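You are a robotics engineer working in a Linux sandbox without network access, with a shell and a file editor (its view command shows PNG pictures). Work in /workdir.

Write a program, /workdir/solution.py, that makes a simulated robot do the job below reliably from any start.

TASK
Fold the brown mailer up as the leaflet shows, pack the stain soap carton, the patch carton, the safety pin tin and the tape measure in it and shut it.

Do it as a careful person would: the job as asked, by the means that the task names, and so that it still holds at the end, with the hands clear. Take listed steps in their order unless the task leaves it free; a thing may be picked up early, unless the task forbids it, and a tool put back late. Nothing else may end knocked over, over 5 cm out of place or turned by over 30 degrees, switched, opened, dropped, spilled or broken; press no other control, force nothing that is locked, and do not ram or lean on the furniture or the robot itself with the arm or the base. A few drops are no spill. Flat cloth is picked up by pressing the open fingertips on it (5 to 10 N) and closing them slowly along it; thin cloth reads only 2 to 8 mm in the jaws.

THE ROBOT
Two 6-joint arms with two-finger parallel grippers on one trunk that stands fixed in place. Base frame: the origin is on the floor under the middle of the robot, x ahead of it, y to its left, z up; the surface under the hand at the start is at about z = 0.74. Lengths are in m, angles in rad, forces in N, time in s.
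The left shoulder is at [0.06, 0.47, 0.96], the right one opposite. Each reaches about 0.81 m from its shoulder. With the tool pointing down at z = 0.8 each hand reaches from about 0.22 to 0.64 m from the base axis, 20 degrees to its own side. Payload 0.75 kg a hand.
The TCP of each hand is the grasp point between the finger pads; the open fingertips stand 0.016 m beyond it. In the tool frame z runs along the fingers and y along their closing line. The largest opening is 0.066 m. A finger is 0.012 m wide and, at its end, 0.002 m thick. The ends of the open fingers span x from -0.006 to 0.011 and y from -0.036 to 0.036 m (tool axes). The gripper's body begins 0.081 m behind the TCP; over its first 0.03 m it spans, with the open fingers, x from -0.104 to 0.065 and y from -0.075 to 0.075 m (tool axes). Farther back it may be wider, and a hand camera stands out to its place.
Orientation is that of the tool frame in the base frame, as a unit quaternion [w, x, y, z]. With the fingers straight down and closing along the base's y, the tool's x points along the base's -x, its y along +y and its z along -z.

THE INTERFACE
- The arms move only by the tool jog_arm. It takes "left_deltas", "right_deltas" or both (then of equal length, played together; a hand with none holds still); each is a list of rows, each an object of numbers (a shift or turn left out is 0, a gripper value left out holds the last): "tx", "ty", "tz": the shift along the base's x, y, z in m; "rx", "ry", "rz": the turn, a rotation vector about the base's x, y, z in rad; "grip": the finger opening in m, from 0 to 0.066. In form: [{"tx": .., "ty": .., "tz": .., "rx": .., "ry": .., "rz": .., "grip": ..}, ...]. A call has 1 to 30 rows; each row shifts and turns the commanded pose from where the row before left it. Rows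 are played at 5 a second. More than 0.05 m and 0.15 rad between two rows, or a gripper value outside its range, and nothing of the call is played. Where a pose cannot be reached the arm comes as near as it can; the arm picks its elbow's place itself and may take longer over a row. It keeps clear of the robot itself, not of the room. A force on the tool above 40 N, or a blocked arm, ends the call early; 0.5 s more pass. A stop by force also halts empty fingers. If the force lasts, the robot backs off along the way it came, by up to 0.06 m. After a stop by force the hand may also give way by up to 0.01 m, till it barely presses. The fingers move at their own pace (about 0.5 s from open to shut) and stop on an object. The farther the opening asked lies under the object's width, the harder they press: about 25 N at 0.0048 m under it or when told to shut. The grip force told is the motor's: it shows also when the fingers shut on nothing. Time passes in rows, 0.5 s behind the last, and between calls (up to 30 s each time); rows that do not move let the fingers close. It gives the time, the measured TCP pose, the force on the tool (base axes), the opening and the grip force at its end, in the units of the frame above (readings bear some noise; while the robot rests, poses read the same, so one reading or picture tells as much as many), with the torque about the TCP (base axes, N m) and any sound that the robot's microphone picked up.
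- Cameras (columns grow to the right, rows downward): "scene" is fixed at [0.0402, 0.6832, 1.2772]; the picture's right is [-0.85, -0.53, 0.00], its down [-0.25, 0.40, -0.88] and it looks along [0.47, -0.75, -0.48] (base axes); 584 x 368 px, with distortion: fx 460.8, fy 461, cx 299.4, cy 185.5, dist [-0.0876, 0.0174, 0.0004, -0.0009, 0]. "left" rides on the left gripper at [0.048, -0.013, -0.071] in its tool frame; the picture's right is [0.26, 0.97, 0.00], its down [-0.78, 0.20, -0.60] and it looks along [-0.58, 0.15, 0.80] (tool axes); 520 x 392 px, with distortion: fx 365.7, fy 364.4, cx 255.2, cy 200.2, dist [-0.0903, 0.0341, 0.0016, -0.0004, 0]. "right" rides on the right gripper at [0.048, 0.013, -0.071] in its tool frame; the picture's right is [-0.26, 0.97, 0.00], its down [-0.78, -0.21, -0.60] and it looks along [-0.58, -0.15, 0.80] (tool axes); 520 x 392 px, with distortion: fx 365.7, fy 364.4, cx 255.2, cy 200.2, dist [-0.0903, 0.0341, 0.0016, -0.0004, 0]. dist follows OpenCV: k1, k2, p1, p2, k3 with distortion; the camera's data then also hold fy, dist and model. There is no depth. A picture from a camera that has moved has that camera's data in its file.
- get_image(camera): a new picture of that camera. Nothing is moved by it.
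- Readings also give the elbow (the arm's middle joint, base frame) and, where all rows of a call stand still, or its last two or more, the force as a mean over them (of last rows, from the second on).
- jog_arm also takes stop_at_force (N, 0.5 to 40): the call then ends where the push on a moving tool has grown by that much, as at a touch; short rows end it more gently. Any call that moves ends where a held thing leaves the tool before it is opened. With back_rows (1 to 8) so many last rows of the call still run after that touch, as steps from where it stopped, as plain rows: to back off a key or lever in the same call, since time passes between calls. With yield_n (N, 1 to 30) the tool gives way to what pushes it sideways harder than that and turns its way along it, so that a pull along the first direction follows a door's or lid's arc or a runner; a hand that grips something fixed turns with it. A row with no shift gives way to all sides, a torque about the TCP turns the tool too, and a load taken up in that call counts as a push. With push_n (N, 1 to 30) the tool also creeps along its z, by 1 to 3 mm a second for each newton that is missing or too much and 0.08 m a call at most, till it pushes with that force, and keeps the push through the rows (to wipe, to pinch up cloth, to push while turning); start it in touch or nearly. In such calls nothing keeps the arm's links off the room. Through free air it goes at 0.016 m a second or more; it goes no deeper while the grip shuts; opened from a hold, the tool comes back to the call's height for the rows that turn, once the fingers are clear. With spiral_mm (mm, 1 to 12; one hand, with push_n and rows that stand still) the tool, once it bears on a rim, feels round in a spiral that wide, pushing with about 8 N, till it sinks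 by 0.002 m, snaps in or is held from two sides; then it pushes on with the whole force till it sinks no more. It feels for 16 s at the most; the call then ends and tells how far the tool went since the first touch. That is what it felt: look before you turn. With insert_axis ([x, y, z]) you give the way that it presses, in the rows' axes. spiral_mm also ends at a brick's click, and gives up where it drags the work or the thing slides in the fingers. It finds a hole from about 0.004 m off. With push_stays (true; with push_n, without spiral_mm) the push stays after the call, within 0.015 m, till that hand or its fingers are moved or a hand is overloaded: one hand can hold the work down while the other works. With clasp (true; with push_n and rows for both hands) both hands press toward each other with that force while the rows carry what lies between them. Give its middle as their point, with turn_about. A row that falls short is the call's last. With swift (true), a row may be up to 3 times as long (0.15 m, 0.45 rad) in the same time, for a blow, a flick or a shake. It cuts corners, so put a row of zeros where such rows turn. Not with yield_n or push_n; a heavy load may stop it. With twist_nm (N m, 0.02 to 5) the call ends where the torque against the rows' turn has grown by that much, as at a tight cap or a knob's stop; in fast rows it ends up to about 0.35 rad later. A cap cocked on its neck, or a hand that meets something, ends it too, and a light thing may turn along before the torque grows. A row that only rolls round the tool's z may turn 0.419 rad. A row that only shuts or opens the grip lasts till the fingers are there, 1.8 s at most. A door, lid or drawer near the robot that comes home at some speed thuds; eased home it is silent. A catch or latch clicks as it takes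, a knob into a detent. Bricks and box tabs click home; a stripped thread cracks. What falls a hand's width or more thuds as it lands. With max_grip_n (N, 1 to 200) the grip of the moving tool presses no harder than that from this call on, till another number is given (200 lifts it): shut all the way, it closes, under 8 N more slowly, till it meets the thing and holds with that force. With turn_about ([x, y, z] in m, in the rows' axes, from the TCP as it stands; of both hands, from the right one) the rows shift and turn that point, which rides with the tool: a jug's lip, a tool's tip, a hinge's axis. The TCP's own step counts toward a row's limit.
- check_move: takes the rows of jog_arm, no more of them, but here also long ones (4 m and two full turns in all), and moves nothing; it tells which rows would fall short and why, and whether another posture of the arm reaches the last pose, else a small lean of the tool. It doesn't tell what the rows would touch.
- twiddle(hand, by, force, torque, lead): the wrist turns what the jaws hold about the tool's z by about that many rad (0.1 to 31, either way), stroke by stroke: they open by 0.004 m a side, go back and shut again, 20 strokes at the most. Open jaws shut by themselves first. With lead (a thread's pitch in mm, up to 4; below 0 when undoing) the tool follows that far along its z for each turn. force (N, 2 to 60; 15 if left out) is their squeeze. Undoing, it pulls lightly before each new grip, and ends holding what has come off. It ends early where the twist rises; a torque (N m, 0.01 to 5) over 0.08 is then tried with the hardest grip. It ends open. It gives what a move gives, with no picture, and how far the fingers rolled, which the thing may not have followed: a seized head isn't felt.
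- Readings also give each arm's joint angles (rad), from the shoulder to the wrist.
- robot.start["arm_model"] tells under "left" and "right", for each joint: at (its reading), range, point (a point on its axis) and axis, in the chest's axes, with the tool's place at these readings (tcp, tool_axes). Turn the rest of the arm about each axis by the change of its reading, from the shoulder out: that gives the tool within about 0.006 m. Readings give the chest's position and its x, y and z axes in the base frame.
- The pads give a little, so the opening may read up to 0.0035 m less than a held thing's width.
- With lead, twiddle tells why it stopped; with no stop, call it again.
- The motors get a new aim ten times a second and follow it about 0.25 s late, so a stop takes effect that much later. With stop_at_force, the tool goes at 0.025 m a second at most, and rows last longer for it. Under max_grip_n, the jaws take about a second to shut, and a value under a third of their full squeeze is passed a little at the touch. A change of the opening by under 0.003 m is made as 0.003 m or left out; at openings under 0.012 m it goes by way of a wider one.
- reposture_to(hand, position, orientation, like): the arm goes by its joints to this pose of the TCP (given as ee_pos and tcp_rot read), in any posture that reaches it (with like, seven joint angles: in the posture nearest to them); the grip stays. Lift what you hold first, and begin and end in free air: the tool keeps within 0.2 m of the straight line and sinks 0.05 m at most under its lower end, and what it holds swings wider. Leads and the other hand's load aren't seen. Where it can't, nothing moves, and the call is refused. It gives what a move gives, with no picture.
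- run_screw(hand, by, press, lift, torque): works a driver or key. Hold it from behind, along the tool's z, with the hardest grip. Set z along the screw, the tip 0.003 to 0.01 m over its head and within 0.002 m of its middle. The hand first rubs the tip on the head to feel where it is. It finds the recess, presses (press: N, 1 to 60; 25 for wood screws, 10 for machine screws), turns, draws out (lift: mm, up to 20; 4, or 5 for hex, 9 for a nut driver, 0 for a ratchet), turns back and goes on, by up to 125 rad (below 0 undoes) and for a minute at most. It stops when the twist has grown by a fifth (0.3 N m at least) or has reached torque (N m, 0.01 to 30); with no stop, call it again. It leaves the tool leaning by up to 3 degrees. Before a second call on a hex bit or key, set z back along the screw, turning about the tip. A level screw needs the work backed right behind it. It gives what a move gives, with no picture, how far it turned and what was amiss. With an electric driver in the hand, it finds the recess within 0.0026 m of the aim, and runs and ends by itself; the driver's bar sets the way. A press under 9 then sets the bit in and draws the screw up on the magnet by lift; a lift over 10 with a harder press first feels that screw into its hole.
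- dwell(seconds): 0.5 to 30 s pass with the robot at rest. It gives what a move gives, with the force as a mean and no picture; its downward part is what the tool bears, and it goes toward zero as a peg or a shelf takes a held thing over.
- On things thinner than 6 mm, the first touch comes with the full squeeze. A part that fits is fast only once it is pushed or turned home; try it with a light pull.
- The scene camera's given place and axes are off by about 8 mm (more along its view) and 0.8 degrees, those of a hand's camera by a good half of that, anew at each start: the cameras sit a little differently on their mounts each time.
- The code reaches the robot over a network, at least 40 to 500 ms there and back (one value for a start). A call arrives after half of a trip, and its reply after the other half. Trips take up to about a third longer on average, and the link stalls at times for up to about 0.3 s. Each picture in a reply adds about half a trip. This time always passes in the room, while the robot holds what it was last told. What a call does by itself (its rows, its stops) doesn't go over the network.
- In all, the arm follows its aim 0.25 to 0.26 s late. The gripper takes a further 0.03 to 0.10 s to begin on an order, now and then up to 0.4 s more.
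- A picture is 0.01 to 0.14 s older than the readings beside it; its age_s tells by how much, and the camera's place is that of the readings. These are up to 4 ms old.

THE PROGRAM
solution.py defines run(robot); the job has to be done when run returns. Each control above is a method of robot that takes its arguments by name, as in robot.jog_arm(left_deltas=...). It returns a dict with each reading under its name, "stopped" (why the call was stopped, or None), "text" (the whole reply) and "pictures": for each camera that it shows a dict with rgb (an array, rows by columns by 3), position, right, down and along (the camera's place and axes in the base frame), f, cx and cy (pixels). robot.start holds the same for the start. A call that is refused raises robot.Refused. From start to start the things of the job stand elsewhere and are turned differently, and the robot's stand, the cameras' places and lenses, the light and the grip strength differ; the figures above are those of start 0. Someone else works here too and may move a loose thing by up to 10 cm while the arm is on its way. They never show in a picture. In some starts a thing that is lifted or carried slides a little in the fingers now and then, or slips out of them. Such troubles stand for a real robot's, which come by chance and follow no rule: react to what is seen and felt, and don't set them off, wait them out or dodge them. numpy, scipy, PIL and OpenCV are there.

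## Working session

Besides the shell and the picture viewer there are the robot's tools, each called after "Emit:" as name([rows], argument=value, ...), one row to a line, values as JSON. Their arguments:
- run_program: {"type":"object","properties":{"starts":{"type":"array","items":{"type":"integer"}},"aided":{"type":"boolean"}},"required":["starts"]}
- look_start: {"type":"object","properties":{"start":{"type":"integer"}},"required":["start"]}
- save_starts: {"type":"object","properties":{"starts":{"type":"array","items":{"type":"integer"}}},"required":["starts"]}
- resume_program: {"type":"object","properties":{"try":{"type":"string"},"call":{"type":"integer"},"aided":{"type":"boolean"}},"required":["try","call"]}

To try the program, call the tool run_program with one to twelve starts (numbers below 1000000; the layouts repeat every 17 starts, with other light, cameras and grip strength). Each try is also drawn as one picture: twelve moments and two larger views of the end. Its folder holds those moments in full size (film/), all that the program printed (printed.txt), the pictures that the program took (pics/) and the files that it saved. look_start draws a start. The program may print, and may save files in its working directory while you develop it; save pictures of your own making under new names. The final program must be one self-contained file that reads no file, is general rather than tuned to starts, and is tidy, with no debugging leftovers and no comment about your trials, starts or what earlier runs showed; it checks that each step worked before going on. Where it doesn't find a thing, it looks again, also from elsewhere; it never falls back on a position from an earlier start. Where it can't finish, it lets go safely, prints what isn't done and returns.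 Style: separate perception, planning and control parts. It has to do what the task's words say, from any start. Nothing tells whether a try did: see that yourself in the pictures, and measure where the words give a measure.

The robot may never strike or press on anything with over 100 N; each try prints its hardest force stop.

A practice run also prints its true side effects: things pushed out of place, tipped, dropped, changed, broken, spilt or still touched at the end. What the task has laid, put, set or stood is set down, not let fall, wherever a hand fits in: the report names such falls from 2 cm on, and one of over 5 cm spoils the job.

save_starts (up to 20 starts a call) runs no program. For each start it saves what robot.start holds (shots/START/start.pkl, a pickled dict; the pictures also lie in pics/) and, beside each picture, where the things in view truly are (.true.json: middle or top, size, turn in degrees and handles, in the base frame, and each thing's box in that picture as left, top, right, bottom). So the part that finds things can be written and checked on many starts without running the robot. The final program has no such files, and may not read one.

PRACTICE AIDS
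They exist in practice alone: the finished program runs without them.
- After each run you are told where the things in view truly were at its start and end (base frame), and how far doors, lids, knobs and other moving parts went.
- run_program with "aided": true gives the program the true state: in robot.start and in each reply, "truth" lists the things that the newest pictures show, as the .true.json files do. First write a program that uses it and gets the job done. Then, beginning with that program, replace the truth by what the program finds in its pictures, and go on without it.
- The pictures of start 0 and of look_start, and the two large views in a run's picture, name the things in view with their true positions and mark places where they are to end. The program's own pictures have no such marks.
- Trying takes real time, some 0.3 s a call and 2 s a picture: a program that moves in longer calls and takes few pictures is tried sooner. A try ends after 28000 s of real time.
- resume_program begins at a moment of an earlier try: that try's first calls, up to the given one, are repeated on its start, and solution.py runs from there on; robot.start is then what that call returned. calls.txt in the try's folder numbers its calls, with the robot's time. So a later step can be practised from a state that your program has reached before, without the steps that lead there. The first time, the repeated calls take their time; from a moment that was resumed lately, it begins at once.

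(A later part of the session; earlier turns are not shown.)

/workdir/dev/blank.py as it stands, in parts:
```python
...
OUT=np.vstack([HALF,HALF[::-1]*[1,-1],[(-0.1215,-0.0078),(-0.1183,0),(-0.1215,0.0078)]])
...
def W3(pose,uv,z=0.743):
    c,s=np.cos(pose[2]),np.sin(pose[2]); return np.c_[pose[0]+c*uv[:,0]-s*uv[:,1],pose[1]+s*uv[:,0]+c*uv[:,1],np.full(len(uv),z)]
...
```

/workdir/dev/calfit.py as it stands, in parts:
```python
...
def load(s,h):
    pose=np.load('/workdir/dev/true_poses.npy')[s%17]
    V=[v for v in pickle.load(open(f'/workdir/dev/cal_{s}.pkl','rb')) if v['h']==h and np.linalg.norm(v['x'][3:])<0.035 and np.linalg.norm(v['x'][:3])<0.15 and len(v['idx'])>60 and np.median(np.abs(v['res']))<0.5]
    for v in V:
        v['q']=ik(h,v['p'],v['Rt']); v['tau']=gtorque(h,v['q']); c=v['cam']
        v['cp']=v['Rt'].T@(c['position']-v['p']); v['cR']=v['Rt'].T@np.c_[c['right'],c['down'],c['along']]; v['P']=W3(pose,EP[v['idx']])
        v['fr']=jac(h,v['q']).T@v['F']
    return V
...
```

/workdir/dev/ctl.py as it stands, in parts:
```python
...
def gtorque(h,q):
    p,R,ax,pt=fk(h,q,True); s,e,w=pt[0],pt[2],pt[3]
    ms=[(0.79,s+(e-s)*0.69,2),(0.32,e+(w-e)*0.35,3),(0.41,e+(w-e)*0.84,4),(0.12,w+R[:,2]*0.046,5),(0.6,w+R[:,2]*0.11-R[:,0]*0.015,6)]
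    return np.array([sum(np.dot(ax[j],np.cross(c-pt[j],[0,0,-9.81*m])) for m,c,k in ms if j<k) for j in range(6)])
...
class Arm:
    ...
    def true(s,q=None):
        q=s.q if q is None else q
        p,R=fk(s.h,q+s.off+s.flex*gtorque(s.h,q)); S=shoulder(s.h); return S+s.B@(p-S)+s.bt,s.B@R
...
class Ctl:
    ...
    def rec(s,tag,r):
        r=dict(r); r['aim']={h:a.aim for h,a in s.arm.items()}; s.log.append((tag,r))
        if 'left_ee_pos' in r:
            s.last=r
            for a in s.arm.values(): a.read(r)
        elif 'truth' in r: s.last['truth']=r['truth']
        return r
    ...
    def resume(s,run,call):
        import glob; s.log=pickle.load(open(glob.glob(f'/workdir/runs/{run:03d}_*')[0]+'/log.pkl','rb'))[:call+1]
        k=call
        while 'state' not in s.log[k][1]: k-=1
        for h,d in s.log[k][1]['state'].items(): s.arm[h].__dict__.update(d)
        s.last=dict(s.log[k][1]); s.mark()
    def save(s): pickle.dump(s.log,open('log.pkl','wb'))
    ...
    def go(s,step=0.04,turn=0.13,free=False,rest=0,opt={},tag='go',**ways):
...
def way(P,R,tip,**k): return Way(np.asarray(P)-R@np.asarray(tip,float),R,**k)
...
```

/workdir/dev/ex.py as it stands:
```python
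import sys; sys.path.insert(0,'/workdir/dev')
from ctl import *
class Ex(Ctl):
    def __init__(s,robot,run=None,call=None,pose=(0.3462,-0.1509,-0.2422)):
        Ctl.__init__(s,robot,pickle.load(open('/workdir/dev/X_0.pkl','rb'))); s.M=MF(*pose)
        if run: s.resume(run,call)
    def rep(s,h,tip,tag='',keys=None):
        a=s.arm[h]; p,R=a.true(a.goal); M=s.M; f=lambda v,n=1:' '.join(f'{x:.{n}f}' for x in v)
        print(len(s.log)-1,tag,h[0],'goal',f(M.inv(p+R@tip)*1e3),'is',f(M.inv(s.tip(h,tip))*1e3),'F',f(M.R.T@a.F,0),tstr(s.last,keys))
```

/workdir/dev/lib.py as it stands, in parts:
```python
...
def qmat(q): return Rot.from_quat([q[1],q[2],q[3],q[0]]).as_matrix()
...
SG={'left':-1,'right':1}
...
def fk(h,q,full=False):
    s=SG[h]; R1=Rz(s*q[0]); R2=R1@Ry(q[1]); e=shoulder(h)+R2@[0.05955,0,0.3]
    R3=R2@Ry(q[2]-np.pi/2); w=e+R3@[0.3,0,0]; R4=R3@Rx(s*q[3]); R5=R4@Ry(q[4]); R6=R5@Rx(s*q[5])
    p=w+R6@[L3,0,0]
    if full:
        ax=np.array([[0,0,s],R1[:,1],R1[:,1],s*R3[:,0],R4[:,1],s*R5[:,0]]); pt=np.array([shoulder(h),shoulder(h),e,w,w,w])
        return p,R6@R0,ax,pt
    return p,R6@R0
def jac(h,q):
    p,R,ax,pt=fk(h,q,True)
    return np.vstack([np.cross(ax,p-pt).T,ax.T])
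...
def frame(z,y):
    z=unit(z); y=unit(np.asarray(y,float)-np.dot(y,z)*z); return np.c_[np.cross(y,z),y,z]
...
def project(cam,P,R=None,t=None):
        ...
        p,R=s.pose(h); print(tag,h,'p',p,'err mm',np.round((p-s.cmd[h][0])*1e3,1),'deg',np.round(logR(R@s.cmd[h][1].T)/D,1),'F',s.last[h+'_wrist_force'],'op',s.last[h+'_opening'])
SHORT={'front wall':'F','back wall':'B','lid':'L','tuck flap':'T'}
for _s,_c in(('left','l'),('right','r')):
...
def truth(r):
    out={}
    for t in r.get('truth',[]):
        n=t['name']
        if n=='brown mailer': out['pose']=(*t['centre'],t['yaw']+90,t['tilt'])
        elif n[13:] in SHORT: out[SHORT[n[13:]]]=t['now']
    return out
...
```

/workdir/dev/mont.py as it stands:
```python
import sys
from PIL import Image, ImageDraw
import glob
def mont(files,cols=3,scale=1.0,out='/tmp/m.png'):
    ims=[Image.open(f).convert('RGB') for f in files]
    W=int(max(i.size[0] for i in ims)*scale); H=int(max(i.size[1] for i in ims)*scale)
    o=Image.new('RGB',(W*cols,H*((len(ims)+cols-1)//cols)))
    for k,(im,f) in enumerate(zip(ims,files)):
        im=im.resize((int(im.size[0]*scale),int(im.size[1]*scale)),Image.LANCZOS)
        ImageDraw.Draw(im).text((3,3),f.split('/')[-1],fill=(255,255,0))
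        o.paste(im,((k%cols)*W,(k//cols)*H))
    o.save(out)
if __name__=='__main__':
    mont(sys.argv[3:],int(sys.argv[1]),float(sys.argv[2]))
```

```bash
cd /workdir
python3 - <<'E'
import sys; sys.path.insert(0,'dev')
from blank import *
import json,glob
P=np.load('dev/true_poses.npy')
for s in range(17):
    T={}
    for f in glob.glob(f'shots/{s}/pics/*.true.json'):
        d=json.load(open(f))
        for t in (d if isinstance(d,list) else d.get('things')): T[t['name']]=t
    off={'stain soap carton':(-.062,.042),'patch carton':(.06,-.042),'safety pin tin':(-.062,-.042),'tape measure':(.062,.042)}
    b=[np.array(T[k]['centre'][:2])-v for k,v in off.items() if k in T]
    other={k:(v.get('centre'),v.get('yaw')) for k,v in T.items() if 'mailer' not in k and k not in off}
    W=W3(P[s],OUT)
    print(s,np.round(P[s][:2],3),round(P[s][2]/D),'board',np.round(np.mean(b,0),3) if b else None,'ymax %.3f xmax %.3f'%(W[:,1].max(),W[:,0].max()),other)
E
ls runs/00[2-6]_start0/pics/*.png | wc -l; python3 dev/mont.py 6 0.42 shots/{0,1,2,3,4,5,6,7,8,9,10,11,12,13,14,15,16}/pics/*scene.png
```

```text
0 [ 0.346 -0.151] -14 board [0.415 0.19 ] ymax 0.089 xmax 0.668 {}
1 [ 0.269 -0.055] 6 board [0.315 0.29 ] ymax 0.183 xmax 0.590 {'goods board': ([0.315, 0.29, 0.744], -90.0)}
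2 [ 0.296 -0.13 ] 5 board [0.365 0.24 ] ymax 0.107 xmax 0.616 {'goods board': ([0.365, 0.24, 0.744], -90.0)}
3 [ 0.238 -0.177] -4 board [0.315 0.19 ] ymax 0.059 xmax 0.557 {'goods board': ([0.315, 0.19, 0.744], -90.0)}
4 [ 0.307 -0.238] -2 board [0.365 0.14 ] ymax -0.002 xmax 0.624 {'goods board': ([0.365, 0.14, 0.744], -90.0)}
5 [ 0.31  -0.204] 6 board [0.365 0.14 ] ymax 0.033 xmax 0.631 {'goods board': ([0.365, 0.14, 0.744], -90.0)}
6 [ 0.299 -0.215] -8 board [0.365 0.14 ] ymax 0.024 xmax 0.620 {}
7 [ 0.248 -0.262] -2 board [0.315 0.14 ] ymax -0.027 xmax 0.565 {'goods board': ([0.315, 0.14, 0.744], -90.0)}
8 [ 0.344 -0.15 ] -18 board [0.415 0.19 ] ymax 0.089 xmax 0.665 {}
9 [ 0.248 -0.172] 3 board [0.315 0.19 ] ymax 0.064 xmax 0.566 {}
10 [ 0.287 -0.244] -12 board [0.365 0.09 ] ymax -0.004 xmax 0.610 {'goods board': ([0.365, 0.09, 0.744], -90.0)}
11 [ 0.308 -0.191] -12 board [0.365 0.14 ] ymax 0.049 xmax 0.630 {'goods board': ([0.365, 0.14, 0.744], -90.0)}
12 [ 0.24  -0.155] 10 board [0.315 0.19 ] ymax 0.084 xmax 0.562 {'goods board': ([0.315, 0.19, 0.744], -90.0)}
13 [ 0.285 -0.07 ] 0 board [0.315 0.29 ] ymax 0.164 xmax 0.600 {}
14 [ 0.298 -0.194] 16 board [0.365 0.14 ] ymax 0.046 xmax 0.620 {'goods board': ([0.365, 0.14, 0.744], -90.0)}
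15 [ 0.272 -0.16 ] -2 board [0.315 0.19 ] ymax 0.076 xmax 0.590 {}
16 [ 0.309 -0.248] -1 board [0.365 0.14 ] ymax -0.013 xmax 0.626 {'goods board': ([0.365, 0.14, 0.744], -90.0)}
90
```

View /tmp/m.png

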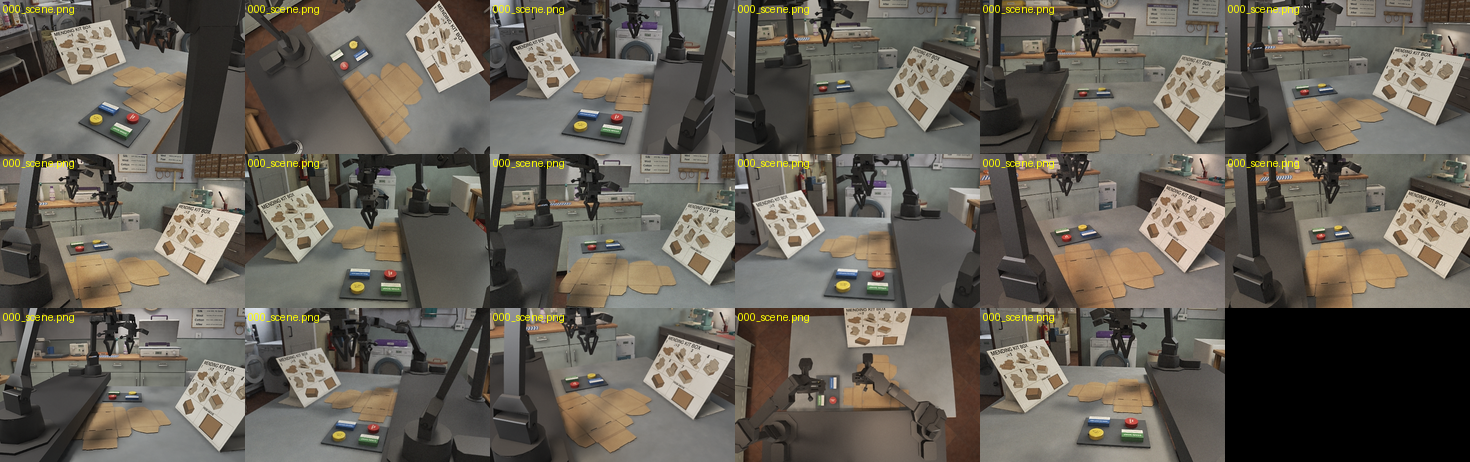

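```bash
cd /workdir; cat > dev/grip.py <<'E'
import sys; sys.path.insert(0,'/workdir/dev')
from lib import *
def box(x,y,z): return np.array([(a,b,c) for a in x for b in y for c in z],float)
def parts(op):
    h=op/2; out=[]
    for s in(-1,1):
        out.append(np.array([(x,s*(h+y),z) for z,xs,ys in((.016,(-.0017,.008),(0,.002)),(-.05,(-.026,.023),(.006,.030)),(-.075,(-.024,.023),(.004,.032))) for x in xs for y in ys]))
    out.append(box((-.017,.017),(-.075,.075),(-.075,-.10)))
    out.append(box((-.035,.025),(-.037,.037),(-.081,-.155)))
    out.append(box((-.104,-.058),(-.022,.022),(-.085,-.13)))
    out.append(box((-.06,-.03),(-.022,.022),(-.11,-.145)))
    out.append(box((.033,.066),(-.03,.03),(-.068,-.10)))
    out.append(box((-.025,.025),(-.03,.03),(-.155,-.23)))
    return out
if __name__=='__main__':
    tiles=[]
    for s in (8,4,9,15,7,12):
        d=pickle.load(open(f'shots/{s}/start.pkl','rb')); c=d['pictures']['scene']
        h=min(SG,key=lambda h:d[h+'_ee_pos'][2]); p,R=np.array(d[h+'_ee_pos']),qmat(d[h+'_tcp_rot'])
        m=project(c,p+R@[0,0,-.06])[0]; K=3.5; o=m-[65,65]
        im=cv2.warpAffine(np.clip((c['rgb']/255.)**0.6*255,0,255).astype('u1'),np.array([[K,0,-K*o[0]],[0,K,-K*o[1]]]),(455,455),flags=cv2.INTER_CUBIC)
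        for P in parts(.066):
            q=((project(c,p+P@R.T)-o)*K).astype('i4'); cv2.polylines(im,[cv2.convexHull(q)],True,(255,255,0),1)
        tiles.append(im)
    cv2.imwrite('/tmp/m.png',np.vstack([np.hstack(tiles[:3]),np.hstack(tiles[3:])])[...,::-1])
E
python3 dev/grip.py
```

```text
(no output)
```

View /tmp/m.png

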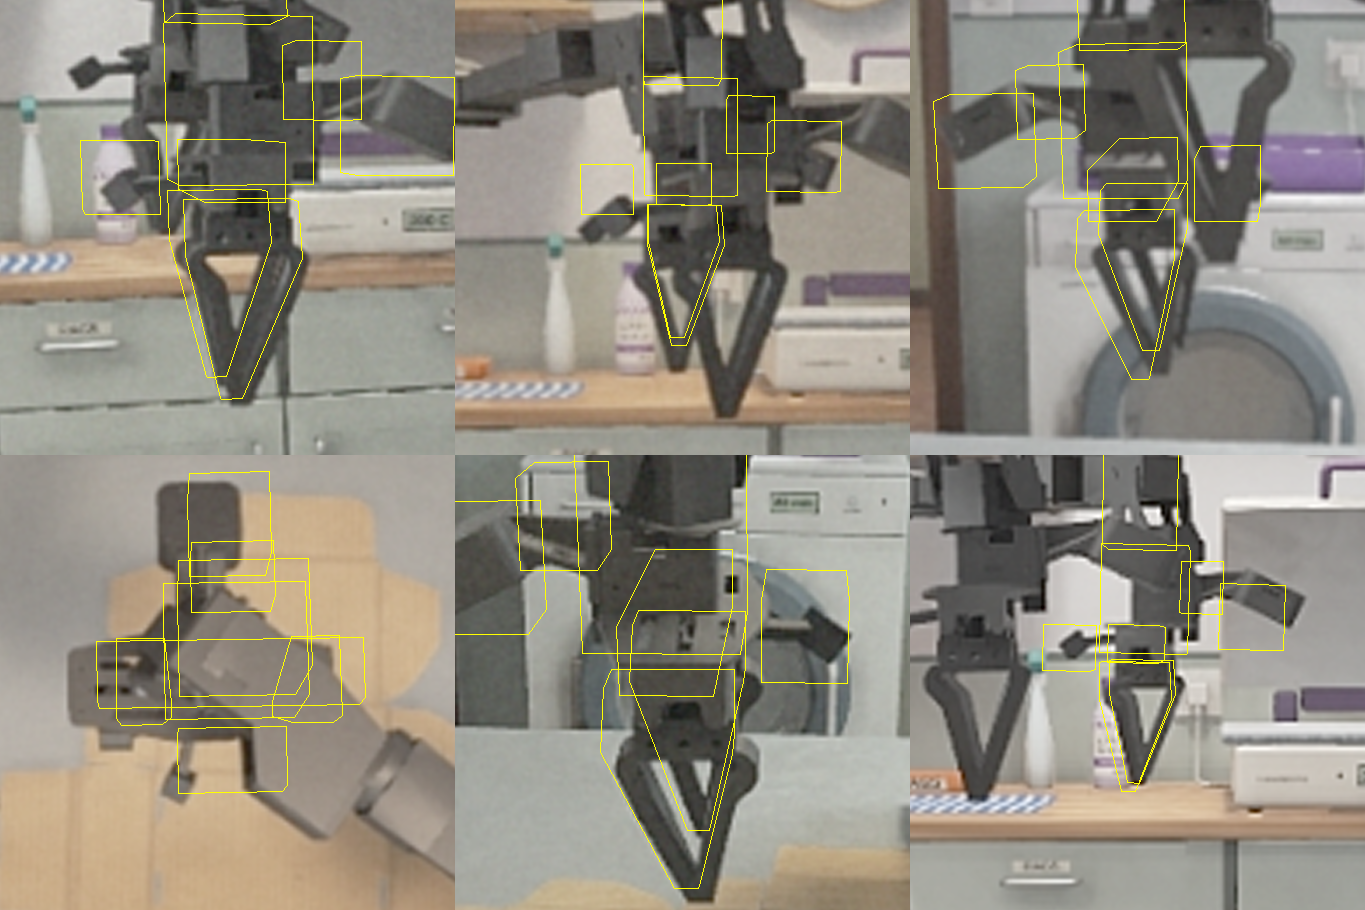

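```bash
cd /workdir; cat > solution.py <<'E'
import sys; sys.path.insert(0,'/workdir/dev')
from ex import *
def run(robot):
    b=Ex(robot,16,21,(0.348,-0.1625,-0.228)); M=b.M
    t=30*D; RR=frame(M.d(0,np.sin(t),-np.cos(t)),M.d(0,1,1))
    def P(a,r,u=0.091): return M.p(u,-0.1-r*np.cos(a*D),0.0015+r*np.sin(a*D))
    K=['rbe']; cur=36
    for top,hold in((110,0),(110,3),(110,6),(110,30),(110,90),(-1,0),(-1,0)):
        a0=truth(b.last)['rbe']-14
        if top<0:
            b.go(step=0.02,right=[way(P(a,0.08),RR,TIPN) for a in np.linspace(cur,100,4)]+[way(P(110,0.05),RR,TIPN)])
            b.go(step=0.012,right=[way(P(a,0.05),RR,TIPN) for a in np.linspace(110,45,10)],rest=2); b.rep('right',TIPN,keys=K)
            b.go(step=0.012,right=[way(P(a,0.05),RR,TIPN) for a in np.linspace(45,110,5)]+[way(P(110,0.08),RR,TIPN)],rest=2); b.rep('right',TIPN,'rel',keys=K); break
        b.go(step=0.02,right=[way(P(a,0.08),RR,TIPN) for a in np.linspace(cur,a0,4)]+[way(P(a0,0.05),RR,TIPN)])
        b.go(step=0.012,right=[way(P(a,0.05),RR,TIPN) for a in np.linspace(a0,top,10)]); b.rep('right',TIPN,keys=K)
        while hold>0: b.rec('dwell',robot.dwell(seconds=min(hold,30))); hold-=30
        cur=top*0.4
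        b.go(step=0.02,right=[way(P(a,0.05),RR,TIPN) for a in np.linspace(top,cur,5)]+[way(P(cur,0.08),RR,TIPN)],rest=2); b.rep('right',TIPN,'rel',keys=K)
    b.save()
E
```

```text
(no output)
```

Emit:
resume_program(try="runs/016_start0", call=21, aided=true)

```text
start 0: the program ran to its end; ended at 222 s after 24 calls; force stops 0; side effects: kit mailer back is still touched; picture: runs/017_start0/film.png
truly, at the start (base frame, m): brown mailer middle [0.346, -0.151, 0.741], turned -104.0 degrees; stain soap carton middle [0.353, 0.232, 0.757], turned 0.0 degrees; brown mailer inside top [0.35, -0.152, 0.743], turned -104.0 degrees; patch carton middle [0.475, 0.148, 0.756], turned 0.0 degrees; safety pin tin middle [0.353, 0.148, 0.757], turned -90.0 degrees; tape measure middle [0.477, 0.232, 0.756], turned 0.0 degrees; brown mailer front wall middle [0.251, -0.127, 0.741], turned to 0.0 degrees (shut 90.0, open 0.0); brown mailer left outer wall middle [0.379, -0.02, 0.741], turned to 0.0 degrees (shut 90.0, open 0.0); brown mailer back wall middle [0.441, -0.174, 0.741], turned to -0.0 degrees (shut 90.0, open 0.0); brown mailer left front ear middle [0.283, -0.002, 0.741], turned to -0.0 degrees (shut 90.0, open 0.0); brown mailer left wall top middle [0.387, 0.014, 0.741], turned to 0.0 degrees (shut 90.0, open 0.0); brown mailer left back ear middle [0.471, -0.048, 0.741], turned to 0.0 degrees (shut 90.0, open 0.0); brown mailer left inner wall middle [0.395, 0.047, 0.741], turned to 0.0 degrees (shut 90.0, open 0.0); brown mailer right outer wall middle [0.314, -0.282, 0.741], turned to 0.0 degrees (shut 90.0, open 0.0); brown mailer right back ear middle [0.409, -0.3, 0.741], turned to 0.0 degrees (shut 90.0, open 0.0); brown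 mailer right wall top middle [0.305, -0.316, 0.741], turned to 0.0 degrees (shut 90.0, open 0.0)
truly, at the end (base frame, m): brown mailer middle [0.347, -0.165, 0.742], turned -103.0 degrees; stain soap carton middle [0.353, 0.232, 0.757], turned 0.0 degrees; patch carton middle [0.475, 0.148, 0.756], turned 0.0 degrees; safety pin tin middle [0.353, 0.148, 0.757], turned -90.0 degrees; tape measure middle [0.477, 0.232, 0.756], turned 0.0 degrees; brown mailer left back ear middle [0.47, -0.059, 0.742], turned to 0.0 degrees (shut 90.0, open 0.0); brown mailer back wall middle [0.443, -0.186, 0.741], turned to -0.0 degrees (shut 90.0, open 0.0); brown mailer right back ear middle [0.416, -0.301, 0.766], turned to 54.3 degrees (shut 90.0, open 0.0); brown mailer left outer wall middle [0.376, -0.033, 0.742], turned to 0.0 degrees (shut 90.0, open 0.0); brown mailer left lid wing middle [0.563, -0.095, 0.742], turned to 0.0 degrees (shut 90.0, open 0.0); brown mailer lid middle [0.537, -0.207, 0.741], turned to 0.0 degrees (shut 90.0, open 0.0); brown mailer left wall top middle [0.384, 0.001, 0.742], turned to -0.0 degrees (shut 90.0, open 0.0); brown mailer right lid wing middle [0.513, -0.321, 0.742], turned to 0.0 degrees (shut 90.0, open 0.0); brown mailer right outer wall middle [0.318, -0.297, 0.742], turned to -0.0 degrees (shut 90.0, open 0.0); brown mailer left inner wall middle [0.391, 0.034, 0.742], turned to -0.0 degrees (shut 90.0, open 0.0); brown mailer right wall top middle [0.31, -0.331, 0.742], turned to -0.0 degrees (shut 90.0, open 0.0)
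truly, parts that move: brown mailer front wall turns from 90 (shut) to 0 (open) degrees: 0 at the start, 0 to 0 on the way, 0 at the end; brown mailer left outer wall turns from 90 (shut) to 0 (open) degrees: 0 at the start, 0 to 0 on the way, 0 at the end; brown mailer back wall turns from 90 (shut) to 0 (open) degrees: -0 at the start, -0 to -0 on the way, -0 at the end; brown mailer left front ear turns from 90 (shut) to 0 (open) degrees: -0 at the start, -0 to -0 on the way, -0 at the end; brown mailer left wall top turns from 90 (shut) to 0 (open) degrees: 0 at the start, 0 to 0 on the way, -0 at the end; brown mailer left back ear turns from 90 (shut) to 0 (open) degrees: 0 at the start, 0 to 0 on the way, 0 at the end; brown mailer left inner wall turns from 90 (shut) to 0 (open) degrees: 0 at the start, 0 to 0 on the way, -0 at the end; brown mailer right outer wall turns from 90 (shut) to 0 (open) degrees: 0 at the start, 0 to 0 on the way, -0 at the end
23  r goal 91.0 -82.9 48.5 is 90.8 -83.6 47.5 F -2 -3 2 rbe=109.9
24 rel r goal 91.0 -157.6 57.1 is 90.8 -157.0 55.5 F 3 2 -2 rbe=55.6
26  r goal 91.0 -82.9 48.5 is 90.0 -83.4 47.0 F -3 -2 1 rbe=110.5
28 rel r goal 91.0 -157.6 57.1 is 90.8 -157.3 56.0 F 3 1 -2 rbe=63.3
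30  r goal 91.0 -82.9 48.5 is 89.2 -83.4 46.2 F -3 -3 1 rbe=111.2
32 rel r goal 91.0 -157.6 57.1 is 91.7 -156.5 54.6 F 3 2 -3 rbe=65.7
34  r goal 91.0 -82.9 48.5 is 89.6 -83.8 47.0 F -3 -3 1 rbe=110.5
36 rel r goal 91.0 -157.6 57.1 is 90.3 -156.4 55.9 F 3 2 -2 rbe=66.6
38  r goal 91.0 -82.9 48.5 is 89.6 -83.2 47.3 F -3 -3 1 rbe=111.4
42 rel r goal 91.0 -157.6 57.1 is 90.2 -157.2 54.7 F 3 2 -2 rbe=68.0
44  r goal 91.0 -135.4 36.9 is 90.5 -133.9 36.3 F 1 1 2 rbe=41.2
45 rel r goal 91.0 -72.6 76.7 is 89.7 -71.8 75.5 F -0 -0 -2 rbe=54.3
```

```bash
cd /workdir
mkdir -p src; cat > src/a_geometry.py <<'E'
"""Folds the brown mailer, packs the four goods into it and shuts it."""
import cv2
import numpy as np
from scipy.spatial.transform import Rotation

# =====================================================================================================
# Geometry: the arms and the mailer. Lengths are in mm, the mailer's angles in degrees.
# =====================================================================================================

DEG = np.pi / 180
TABLE = 740.0
UP = np.array([0.0, 0.0, 1.0])
HANDS = ("left", "right")
SIDE = {"left": 1, "right": -1}
OTHER = {"left": "right", "right": "left"}


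def sin(degrees):
    return np.sin(degrees * DEG)


def cos(degrees):
    return np.cos(degrees * DEG)


def unit(vector):
    vector = np.asarray(vector, float)
    return vector / np.linalg.norm(vector)


def cross(a, b):
    return np.array([a[1] * b[2] - a[2] * b[1], a[2] * b[0] - a[0] * b[2], a[0] * b[1] - a[1] * b[0]])


def turn(vector):
    """The rotation matrix of a rotation vector (rad)."""
    return cv2.Rodrigues(np.asarray(vector, float))[0]


def turn_of(matrix):
    return Rotation.from_matrix(matrix).as_rotvec()


def heading(degrees):
    return np.array([cos(degrees), sin(degrees), 0.0])


def bearing(vector):
    return np.arctan2(vector[1], vector[0]) / DEG


def tool_axes(pointing, closing):
    z = unit(pointing)
    y = unit(closing - np.dot(closing, z) * z)
    return np.c_[cross(y, z), y, z]


class Chain:
    """Kinematics of one arm."""
    UPPER, FORE, HAND = np.array([59.55, 0.0, 300.0]), 300.0, 199.7
    RANGE = np.array([[-3.05, 3.05], [-1.81, 1.22], [0.04, 3.10], [-3.05, 3.05], [-1.83, 2.19], [-3.05, 3.05]])
    FLANGE = np.array([[0.0, 0, 1], [0, 1, 0], [-1, 0, 0]])

    def __init__(self, hand):
        self.sign = -SIDE[hand]
        self.shoulder = np.array([60.0, 470.0 * SIDE[hand], 960.0])

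    def links(self, q):
        """The TCP, the tool's axes, and each joint's axis and a point on it."""
        s = self.sign
        waist = turn([0, 0, s * q[0]])
        elbow = self.shoulder + waist @ turn([0, q[1], 0]) @ self.UPPER
        fore = waist @ turn([0, q[1] + q[2] - np.pi / 2, 0])
        wrist = elbow + self.FORE * fore[:, 0]
        rolled = fore @ turn([s * q[3], 0, 0])
        bent = rolled @ turn([0, q[4], 0])
        axes = np.array([s * UP, waist[:, 1], waist[:, 1], s * fore[:, 0], rolled[:, 1], s * bent[:, 0]])
        points = np.array([self.shoulder, self.shoulder, elbow, wrist, wrist, wrist])
        return wrist + self.HAND * bent[:, 0], bent @ turn([s * q[5], 0, 0]) @ self.FLANGE, axes, points

    def pose(self, q):
        return self.links(q)[:2]

    def joints(self, place, axes):
        """The joint angles for a pose, or None where it is out of reach."""
        wrist = place - self.HAND * axes[:, 2] - self.shoulder
        upper, offset = np.linalg.norm(self.UPPER), np.arctan2(self.UPPER[0], self.UPPER[2])
        bend = (wrist @ wrist - upper ** 2 - self.FORE ** 2) / (2 * upper * self.FORE)
        if abs(bend) > 1:
            return None
        bend, waist = np.arccos(bend), np.arctan2(wrist[1], wrist[0])
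        lift = np.arctan2(np.hypot(*wrist[:2]), wrist[2])
        lift -= np.arctan2(self.FORE * np.sin(bend), upper + self.FORE * np.cos(bend))
        m = (turn([0, 0, waist]) @ turn([0, lift + bend - np.pi / 2, 0])).T @ axes @ self.FLANGE.T
        q = np.array([self.sign * waist, lift - offset, bend + offset, self.sign * np.arctan2(m[1, 0], -m[2, 0]),
                      np.arccos(np.clip(m[0, 0], -1, 1)), self.sign * np.arctan2(m[0, 1], m[0, 2])])
        return q if np.all((q > self.RANGE[:, 0]) & (q < self.RANGE[:, 1])) else None


CARD = 3.0
WALL_U, WALL_HEIGHT = 66.5, 62.8
LID_U, TUCK_U = 129.3, 259.3
EAR_V, OUTER_V, TOP_V, INNER_V, WING_V = 100.0, 103.3, 166.3, 173.1, 92.0


def mailer_panels():
    """name: (parent, a point of the crease, the crease's axis, the outline), all in the flat blank's frame:
    u towards the lid, v to the left, w up. Parents come before their children."""
    def both(half):
        return half + [(u, -v) for u, v in half[::-1]]

    panels = {
        "base": (None, (0, 0), (0, 0), both([(-WALL_U, OUTER_V), (WALL_U, OUTER_V)])),
        "front": ("base", (-WALL_U, 0), (0, 1),
                  both([(-118.3, 0.1), (-121.5, 7.8), (-LID_U, 11), (-LID_U, EAR_V), (-WALL_U, EAR_V)])),
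        "back": ("base", (WALL_U, 0), (0, -1), both([(WALL_U, EAR_V), (LID_U, EAR_V)])),
        "lid": ("back", (LID_U, 0), (0, -1), both([(LID_U, WING_V), (TUCK_U, WING_V)])),
        "tuck": ("lid", (TUCK_U, 0), (0, -1),
                 both([(TUCK_U, 87.3), (294.8, 87.3), (304.9, 84.4), (312.6, 76.5), (315.3, 66.5)])),
    }
    ear = [(69, EAR_V), (69, 158), (71, 160.8), (111, 160.8), (124.4, 136.3), (127, EAR_V)]
    tabs = [(u, v) for a, b in ((-45, -24), (24, 45)) for u, v in ((a, 232.4), (a + 1, 234.2), (b - 1, 234.2), (b, 232.4))]
    flaps = {
        "front ear": ("front", EAR_V, [(-u, v) for u, v in ear[::-1]]),
        "back ear": ("back", EAR_V, ear),
        "outer": ("base", OUTER_V, [(-67, OUTER_V), (-67, TOP_V), (67, TOP_V), (67, OUTER_V)]),
        "top": ("{} outer", TOP_V, [(-63.3, TOP_V), (-63, INNER_V), (63, INNER_V), (63.3, TOP_V)]),
        "inner": ("{} top", INNER_V, [(-63, INNER_V), (-60.3, 232.4), *tabs, (60.3, 232.4), (63, INNER_V)]),
        "wing": ("lid", WING_V, [(131.7, WING_V), (133.1, 102.7), (141.2, 115.5), (150.9, 124.4), (161.2, 132.4),
                                 (186.6, 147), (235.3, 147), (253.7, WING_V)]),
    }
    for side, s in SIDE.items():
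        for name, (parent, crease, outline) in flaps.items():
            panels[f"{side} {name}"] = (parent.format(side), (0, s * crease), (s, 0), [(u, s * v) for u, v in outline[::s]])
    return {name: (parent, np.array([*point, CARD / 2]), np.array([*axis, 0.0]), np.array(outline, float))
            for name, (parent, point, axis, outline) in panels.items()}


PANELS = mailer_panels()
CREASES = list(PANELS)[1:]


class Mailer:
    """Where the mailer is on the table and how far each of its creases is folded."""

    def __init__(self, x, y, yaw, folds=None):
        self.origin, self.yaw = np.array([x, y, TABLE], float), float(yaw)
        self.folds = {name: 0.0 for name in CREASES} | (folds or {})

    def but(self, folds):
        return Mailer(*self.origin[:2], self.yaw, self.folds | folds)

    @property
    def axes(self):
        return turn(UP * self.yaw * DEG)

    def at(self, u, v, w=0.0):
        return self.origin + self.axes @ (u, v, w)

    def along(self, u, v, w=0.0):
        return self.axes @ (u, v, w)

    def local(self, place):
        return (place - self.origin) @ self.axes

    def frames(self):
        """For each panel, the turn and shift that take a point of the flat blank to where it is now."""
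        frames = {"base": (self.axes, self.origin)}
        for name in CREASES:
            parent, point, axis, _ = PANELS[name]
            axes, origin = frames[parent]
            folded = axes @ turn(axis * self.folds[name] * DEG)
            frames[name] = (folded, origin + axes @ point - folded @ point)
        return frames

    def on(self, panel, u, v, w=CARD / 2):
        axes, origin = self.frames()[panel]
        return origin + axes @ (u, v, w)
E
cat > src/c_control.py <<'E'
from a_geometry import *


# =====================================================================================================
# Control: soft, sagging joints are steered by a model of their give and friction.
# =====================================================================================================

class Trouble(Exception):
    """A step could not be done."""


class Aim:
    """A pose for a hand: a point of its fingers (in tool axes) at a place, with the force that it is to exert."""

    def __init__(self, place, axes, tip=(0, 0, 0), grip=None, push=(0, 0, 0), pace=None, by_joints=False):
        self.place, self.axes = place - axes @ tip, axes
        self.grip, self.push, self.pace, self.by_joints = grip, np.asarray(push, float), pace, by_joints


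def fingertip(opening=0.0, finger=0):
    """The end of the finger on the tool's +y (1) or -y (-1) side, or the middle between them (0)."""
    return np.array([3.2, finger * opening / 2, 16.0])


class Arm:
    GIVE = np.array([0.0027, 0.0027, 0.0033, 0.0135, 0.0072, 0.0135])
    FRICTION = np.array([0.0051, 0.0012, 0.004, 0.0022, 0.002, 0.005])
    FRICTION_PER_LOAD = np.array([0, 0.0015, 0.0008, 0.0015, 0.0015, 0])

    def __init__(self, hand, reply):
        self.hand, self.chain = hand, Chain(hand)
        self.errors = np.zeros(18)
        self.read(reply)
        self.anchor()

    def read(self, reply):
        w, x, y, z = reply[self.hand + "_tcp_rot"]
        self.q = np.array(reply[self.hand + "_joint angles"])[[0, 1, 3, 4, 5, 6]]
        solved = self.chain.joints(1000 * np.array(reply[self.hand + "_ee_pos"]), Rotation.from_quat([x, y, z, w]).as_matrix())
        if solved is not None and np.abs(solved - self.q).max() < 0.01:
            self.q = (self.q + solved) / 2
        self.force = np.array(reply.get(self.hand + "_mean force", reply[self.hand + "_wrist_force"]))
        self.opening = 1000 * reply[self.hand + "_opening"]

    def anchor(self):
        """Starts afresh from the measured pose, as the robot does after a stop."""
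        self.slip, self.goal, self.push, self.settled = np.zeros(6), self.q.copy(), np.zeros(3), 0
        self.command = self.chain.pose(self.servo(self.q))

    def load(self, q, push=np.zeros(3)):
        """The joint torques (N m) from the arm's weight and from the answer to a push."""
        place, tool, axes, points = self.chain.links(q)
        shoulder, elbow, wrist = points[0], points[2], points[3]
        masses = ((0.79, shoulder + 0.69 * (elbow - shoulder), 2), (0.32, elbow + 0.35 * (wrist - elbow), 3),
                  (0.41, elbow + 0.84 * (wrist - elbow), 4), (0.12, wrist + 46 * tool[:, 2], 5),
                  (0.6, wrist + 110 * tool[:, 2] - 15 * tool[:, 0], 6))
        moments = np.cross(place - points, -push)
        for mass, centre, joints in masses:
            moments[:joints, :2] += 9.81 * mass * (centre - points[:joints])[:, 1::-1] * (-1, 1)
        return (moments * axes).sum(1) / 1000

    def servo(self, q, push=np.zeros(3)):
        load = self.load(q, push)
        return q - self.GIVE * load + self.slip * (self.FRICTION + self.FRICTION_PER_LOAD * np.abs(load))

    def pose(self, q=None, errors=None):
        """The true pose of the TCP. errors: joint offsets, shift and turn of the arm's foot, and the joints' flex."""
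        q, errors = self.q if q is None else q, self.errors if errors is None else errors
        place, axes = self.chain.pose(q + errors[:6] + errors[12:18] * self.load(q))
        foot = turn(errors[9:12])
        return self.chain.shoulder + errors[6:9] + foot @ (place - self.chain.shoulder), foot @ axes

    def where(self, tip):
        place, axes = self.pose()
        return place + axes @ tip

    def readings_for(self, place, axes):
        foot = turn(self.errors[9:12])
        q = self.chain.joints(self.chain.shoulder + (place - self.errors[6:9] - self.chain.shoulder) @ foot, foot.T @ axes)
        if q is None:
            raise Trouble(f"the {self.hand} hand cannot reach {np.round(place)}")
        q = q - self.errors[:6]
        return q - self.errors[12:18] * self.load(q)

    def rows(self, aims, pace, twist=0.14):
        """The rows of jog_arm that lead through the aims, at pace mm and twist rad a row at most."""
        rows = []
        for aim in aims:
            first, last, push = self.goal, self.readings_for(aim.place, aim.axes), self.push
            place, axes = self.pose(first)
            shift, swing = aim.place - place, turn_of(aim.axes @ axes.T)
            count = max(np.linalg.norm(shift) / (aim.pace or pace), np.linalg.norm(swing) / twist,
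                        np.linalg.norm(aim.push - push) / 6, aim.by_joints * np.abs(last - first).max() / twist, 1)
            count = int(np.ceil(count - 0.02))
            for share in np.arange(1, count + 1) / count:
                if aim.by_joints:
                    q = first + share * (last - first)
                else:
                    q = self.readings_for(place + share * shift, turn(share * swing) @ axes)
                self.slip = np.clip(self.slip + (q - self.goal) / 0.002, -1, 1)
                self.goal, self.push = q, push + share * (aim.push - push)
                rows += self.rows_to(*self.chain.pose(self.servo(q, self.push)), aim.grip)
        return rows

    def rows_to(self, place, axes, grip):
        step = np.r_[(place - self.command[0]) / 1000, turn_of(axes @ self.command[1].T)]
        count = int(max(np.linalg.norm(step[:3]) / 0.0495, np.linalg.norm(step[3:]) / 0.149)) + 1
        row = dict(zip(("tx", "ty", "tz", "rx", "ry", "rz"), (step / count).tolist()))
        if grip is not None:
            row["grip"] = float(grip) / 1000
        self.command = place, axes
        return [row] * count

    def settle(self):
        """In free air the readings tell where the robot's commanded pose really is."""
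        self.settled += 1
        gain = max(1 / self.settled, 0.3)
        (place, axes), (seen_place, seen_axes) = self.command, self.chain.pose(self.servo(self.q))
        self.command = place + gain * (seen_place - place), axes @ turn(gain * turn_of(axes.T @ seen_axes))


class Hands:
    def __init__(self, robot):
        self.robot = robot
        self.arms = {hand: Arm(hand, robot.start) for hand in HANDS}

    def __getitem__(self, hand):
        return self.arms[hand]

    def move(self, aims, pace=45, wait=0.0, free=(), **options):
        """Leads each hand in aims through its list. free names the hands that end in free air."""
        rows = {hand: self.arms[hand].rows(way, pace) for hand, way in aims.items()}
        length = max(map(len, rows.values())) + round(5 * wait)
        rows = {hand: some + [{"tx": 0.0}] * (length - len(some)) for hand, some in rows.items()}
        heard = ""
        for first in range(0, length, 30):
            reply = self.robot.jog_arm(**{hand + "_deltas": some[first:first + 30] for hand, some in rows.items()}, **options)
            heard += reply["text"]
            for arm in self.arms.values():
                arm.read(reply)
            if reply["stopped"]:
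                for arm in self.arms.values():
                    arm.anchor()
                raise Trouble(reply["stopped"])
        for hand in free:
            self.arms[hand].settle()
        return heard
E
cat > dev/view.py <<'E'
import sys; sys.path[:0]=['/workdir/src','/workdir/dev']
from c_control import *
from scipy.spatial import ConvexHull
from scipy.optimize import least_squares
import pickle,glob,functools
np.set_printoptions(precision=1,suppress=True,linewidth=160)
NAMES={'front wall':'front','back wall':'back','lid':'lid','tuck flap':'tuck'}
for s_ in HANDS:
    for a_,b_ in(('front ear','front ear'),('back ear','back ear'),('outer wall','outer'),('wall top','top'),('inner wall','inner'),('lid wing','wing')): NAMES[f'{s_} {a_}']=f'{s_} {b_}'
def short(n): return n[0].upper() if ' ' not in n else ''.join(w[0] for w in n.split())
def true_mailer(truth,old=None):
    folds=dict(old.folds) if old else {}; piv={}; x0=None
    for t in truth:
        if t['name']=='brown mailer': x0=np.array([t['centre'][0]*1e3,t['centre'][1]*1e3,t['yaw']+90]); tilt=t['tilt']
        elif t['name'][13:] in NAMES: n=NAMES[t['name'][13:]]; folds[n]=t['now']; piv[n]=(np.array(t['pivot'])*1e3,np.array(t['axis']))
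    if x0 is None: return old.but(folds) if old else None
    def fun(x):
        m=Mailer(*x,folds); F=m.frames(); r=list((x-x0)*[1,1,1])
        for n,(p,a) in piv.items():
            R,o=F[n]; d=p-o-R@PANELS[n][1]; ax=R@PANELS[n][2]
            r+=list(d-ax*(d@ax)*(0 if 'ear' not in n and 'wing' not in n else 1))[:2]
        return np.array(r)
    m=Mailer(*least_squares(fun,x0,loss='soft_l1').x,folds); m.tilt=tilt; return m
def mstr(m,keys=None,old=None):
    s=''
    if old is None or np.abs(m.origin-old.origin).max()>0.9 or abs(m.yaw-old.yaw)>0.4: s='@%.0f,%.0f,%.1f '%(*m.origin[:2],m.yaw)
    if getattr(m,'tilt',0): s+=f'tilt{m.tilt} '
    return s+' '.join(f'{short(k)}={v:.0f}' for k,v in m.folds.items() if abs(v-(old.folds[k] if old else 0))>0.9)
def bx(x,y,z): return np.array([(a,b,c) for a in x for b in y for c in z],float)
@functools.lru_cache(200)
def parts(op):
    h=op/2; out={}
    for s in(-1,1): out['fing%+d'%s]=np.array([(x,s*(h+y),z) for z,xs,ys in((16,(-1.7,8),(0,2)),(-50,(-26,23),(5,29)),(-75,(-17,17),(4,31))) for x in xs for y in ys])
    out['rail']=bx((-17,17),(-75,75),(-78,-100)); out['body']=bx((-35,25),(-37,37),(-81,-155))
    out['d405']=bx((-104,-58),(-22,22),(-85,-130)); out['mount']=bx((-60,-30),(-22,22),(-110,-145))
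    out['cam']=bx((17,62),(-22,22),(-66,-86)); out['wrist']=bx((-25,25),(-30,30),(-155,-230))
    return {k:(v,ConvexHull(v).equations) for k,v in out.items()}
def poly_samples(P,step=5):
    e=[a+(b-a)*t for a,b in zip(P,np.roll(P,-1,0)) for t in np.linspace(0,1,max(2,int(np.linalg.norm(b-a)/2.5)))]
    g=np.stack(np.meshgrid(np.arange(P[:,0].min(),P[:,0].max(),step),np.arange(P[:,1].min(),P[:,1].max(),step)),-1).reshape(-1,2)
    g=[p for p in g if cv2.pointPolygonTest(P.astype('f4'),tuple(map(float,p)),False)>0]
    return np.c_[np.array(e+g),np.full(len(e)+len(g),1.5)]
SAMP={n:poly_samples(p[3]) for n,p in PANELS.items()}
BEAM=np.array([(x,y,z) for x,z in [(180,z) for z in range(790,834,6)]+[(x,833) for x in range(60,180,10)] for y in range(-600,600,6)],float)
def hullpts(V):
    H=ConvexHull(V); return np.array([V[a]+(V[b]-V[a])*t for s in H.simplices for a,b in zip(s,np.roll(s,1)) for t in np.linspace(0,1,6)])
@functools.lru_cache(200)
def gpts(op): return np.vstack([hullpts(v) for v,_ in parts(op).values()])
def clearance(m,poses,lim=6):
    F=m.frames(); W={short(n) if n!='base' else 'base':SAMP[n]@F[n][0].T+F[n][1] for n in PANELS}; out={}
    for h,(p,R,op) in poses.items():
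        T=dict(W,beam=BEAM); op=round(op)
        if h=='left' and 'right' in poses: p2,R2,o2=poses['right']; T['hand']=gpts(round(o2))@R2.T+p2
        for k,(V,E) in parts(op).items():
            z=(V@R.T+p)[:,2].min()-TABLE
            if z<lim and 'fing' not in k: out[f'{h[0]}.{k}~table']=z
        for n,P in T.items():
            Q=(P-p)@R; Q=Q[np.linalg.norm(Q-[0,0,-100],axis=1)<190]
            if len(Q):
                for k,(V,E) in parts(op).items():
                    d=(Q@E[:,:3].T+E[:,3]).max(1).min()-(1.5 if n in W else 0)
                    if d<(lim if n in W else 3*lim): out[f'{h[0]}.{k}~{n}']=d
    return out
def cstr(c): return ' '.join(f'{k}:{v:.0f}' for k,v in c.items())
def draw(m,poses,az,el,size=(440,380),scale=0.85,centre=None,items=()):
    fw=-np.array([cos(el)*cos(az),cos(el)*sin(az),sin(el)]); rt=unit(np.cross(fw,UP)) if el<89 else np.array([-sin(az),cos(az),0]); dn=np.cross(fw,rt); A=np.array([rt,dn,fw])
    c=m.at(0,0,70) if centre is None else centre; im=np.full((size[1],size[0],3),235,'u1'); zb=np.full(im.shape[:2],1e9,'f4'); yy,xx=np.mgrid[:size[1],:size[0]]
    def face(P,col,edge=True):
        q=(P-c)@A.T*scale+[size[0]/2,size[1]/2,0]; n=np.cross(q,np.roll(q,-1,0)).sum(0)
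        if abs(n[2])<1e-3: return
        mk=np.zeros(im.shape[:2],'u1'); pts=np.round(q[:,:2]*8).astype('i4'); cv2.fillPoly(mk,[pts],1,shift=3)
        if edge: cv2.polylines(mk,[pts],True,2,1,shift=3)
        i=np.nonzero(mk); z=np.clip(q[0,2]-(n[0]*(i[1]-q[0,0])+n[1]*(i[0]-q[0,1]))/n[2],q[:,2].min(),q[:,2].max()); k=z<zb[i]+0.3; i=(i[0][k],i[1][k]); zb[i]=z[k]
        sh=0.55+0.45*abs(unit(n)@unit([0.3,0.6,0.7])); im[i]=np.where((mk[i]==2)[:,None],np.array(col)*0.35,np.array(col)*sh)
    def solid(V,col):
        H=ConvexHull(V)
        for s in H.simplices: face(V[s],col,False)
    solid(bx((100,180),(-600,600),(790,833)),(150,150,150))
    for n,(R,o) in m.frames().items():
        for w,col in((0,(200,140,70)),(3,(240,200,130))): face(np.c_[PANELS[n][3],np.full(len(PANELS[n][3]),w)]@R.T+o,col)
    for V in items: solid(V,(90,200,90))
    for h,(p,R,op) in poses.items():
        for k,(V,E) in parts(round(op)).items(): solid(V@R.T+p,(np.array((90,120,230) if h=='left' else (230,90,90))*(1 if 'fing' in k else 0.8)))
    return im
def sheet(states,views=((180+20,25),(-90,8)),cols=4,out='/tmp/m.png',**k):
    T=[]
    for lab,m,poses in states:
        for az,el in views:
            im=draw(m,poses,az,el,**k); cv2.putText(im,lab[:60],(4,14),0,0.42,(0,0,0),1); T.append(im)
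    T+=[T[0]*0]*(-len(T)%cols); cv2.imwrite(out,np.vstack([np.hstack(T[i:i+cols]) for i in range(0,len(T),cols)])[...,::-1])
def load(run): return pickle.load(open(glob.glob(f'/workdir/runs/{int(run):03d}_*')[0]+'/log.pkl','rb'))
if __name__=='__main__':
    L=load(sys.argv[1]); calls=[int(a) for a in sys.argv[2].split(',')]; views=eval(sys.argv[3]) if len(sys.argv)>3 else((200,25),(-90,8))
    st=[(f'{i} '+mstr(L[i]['mailer']).split(' ',1)[1],L[i]['mailer'],L[i]['poses']) for i in calls]
    for i in calls: print(i,cstr(clearance(L[i]['mailer'],L[i]['poses'])))
    sheet(st,views,cols=3 if len(views) in(1,3) else 4,size=(400,340),scale=float(sys.argv[4]) if len(sys.argv)>4 else 0.8)
E
python3 - <<'E'
import sys; sys.path.insert(0,'dev')
from view import *
import lib,ctl
q=np.array([0.3,0.4,1.5,0.3,1.0,-0.5])
d=pickle.load(open('shots/0/start.pkl','rb'))
for h in HANDS:
    a=Arm(h,d); p,R=a.chain.pose(q); p2,R2=lib.fk(h,q); print(np.abs(p-p2*1e3).max(),np.abs(R-R2).max(),np.abs(a.chain.joints(p,R)-q).max(),np.abs(a.load(q,np.array([1,2,3.]))-ctl.gtorque(h,q)+lib.jac(h,q)[:3].T@[1,2,3]).max())
import timeit; print(timeit.timeit(lambda:a.pose(q),number=1000),'ms')
f={n:90 for n in CREASES}
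m=Mailer(350,-200,0,f); R=tool_axes(-UP,heading(90))
sheet([('shut',m,{}),('open',m.but({'lid':0,'tuck':0,'left wing':0,'right wing':0,'left outer':0,'left top':0,'left inner':0}),{'right':(m.at(0,-100,30),R,66)})],cols=4,size=(380,330))
E
```

```text
1.1368683772161603e-13 3.3306690738754696e-16 2.220446049250313e-16 1.1102230246251565e-15
1.1368683772161603e-13 3.3306690738754696e-16 2.220446049250313e-16 7.771561172376096e-16
0.23808685999756563 ms
```

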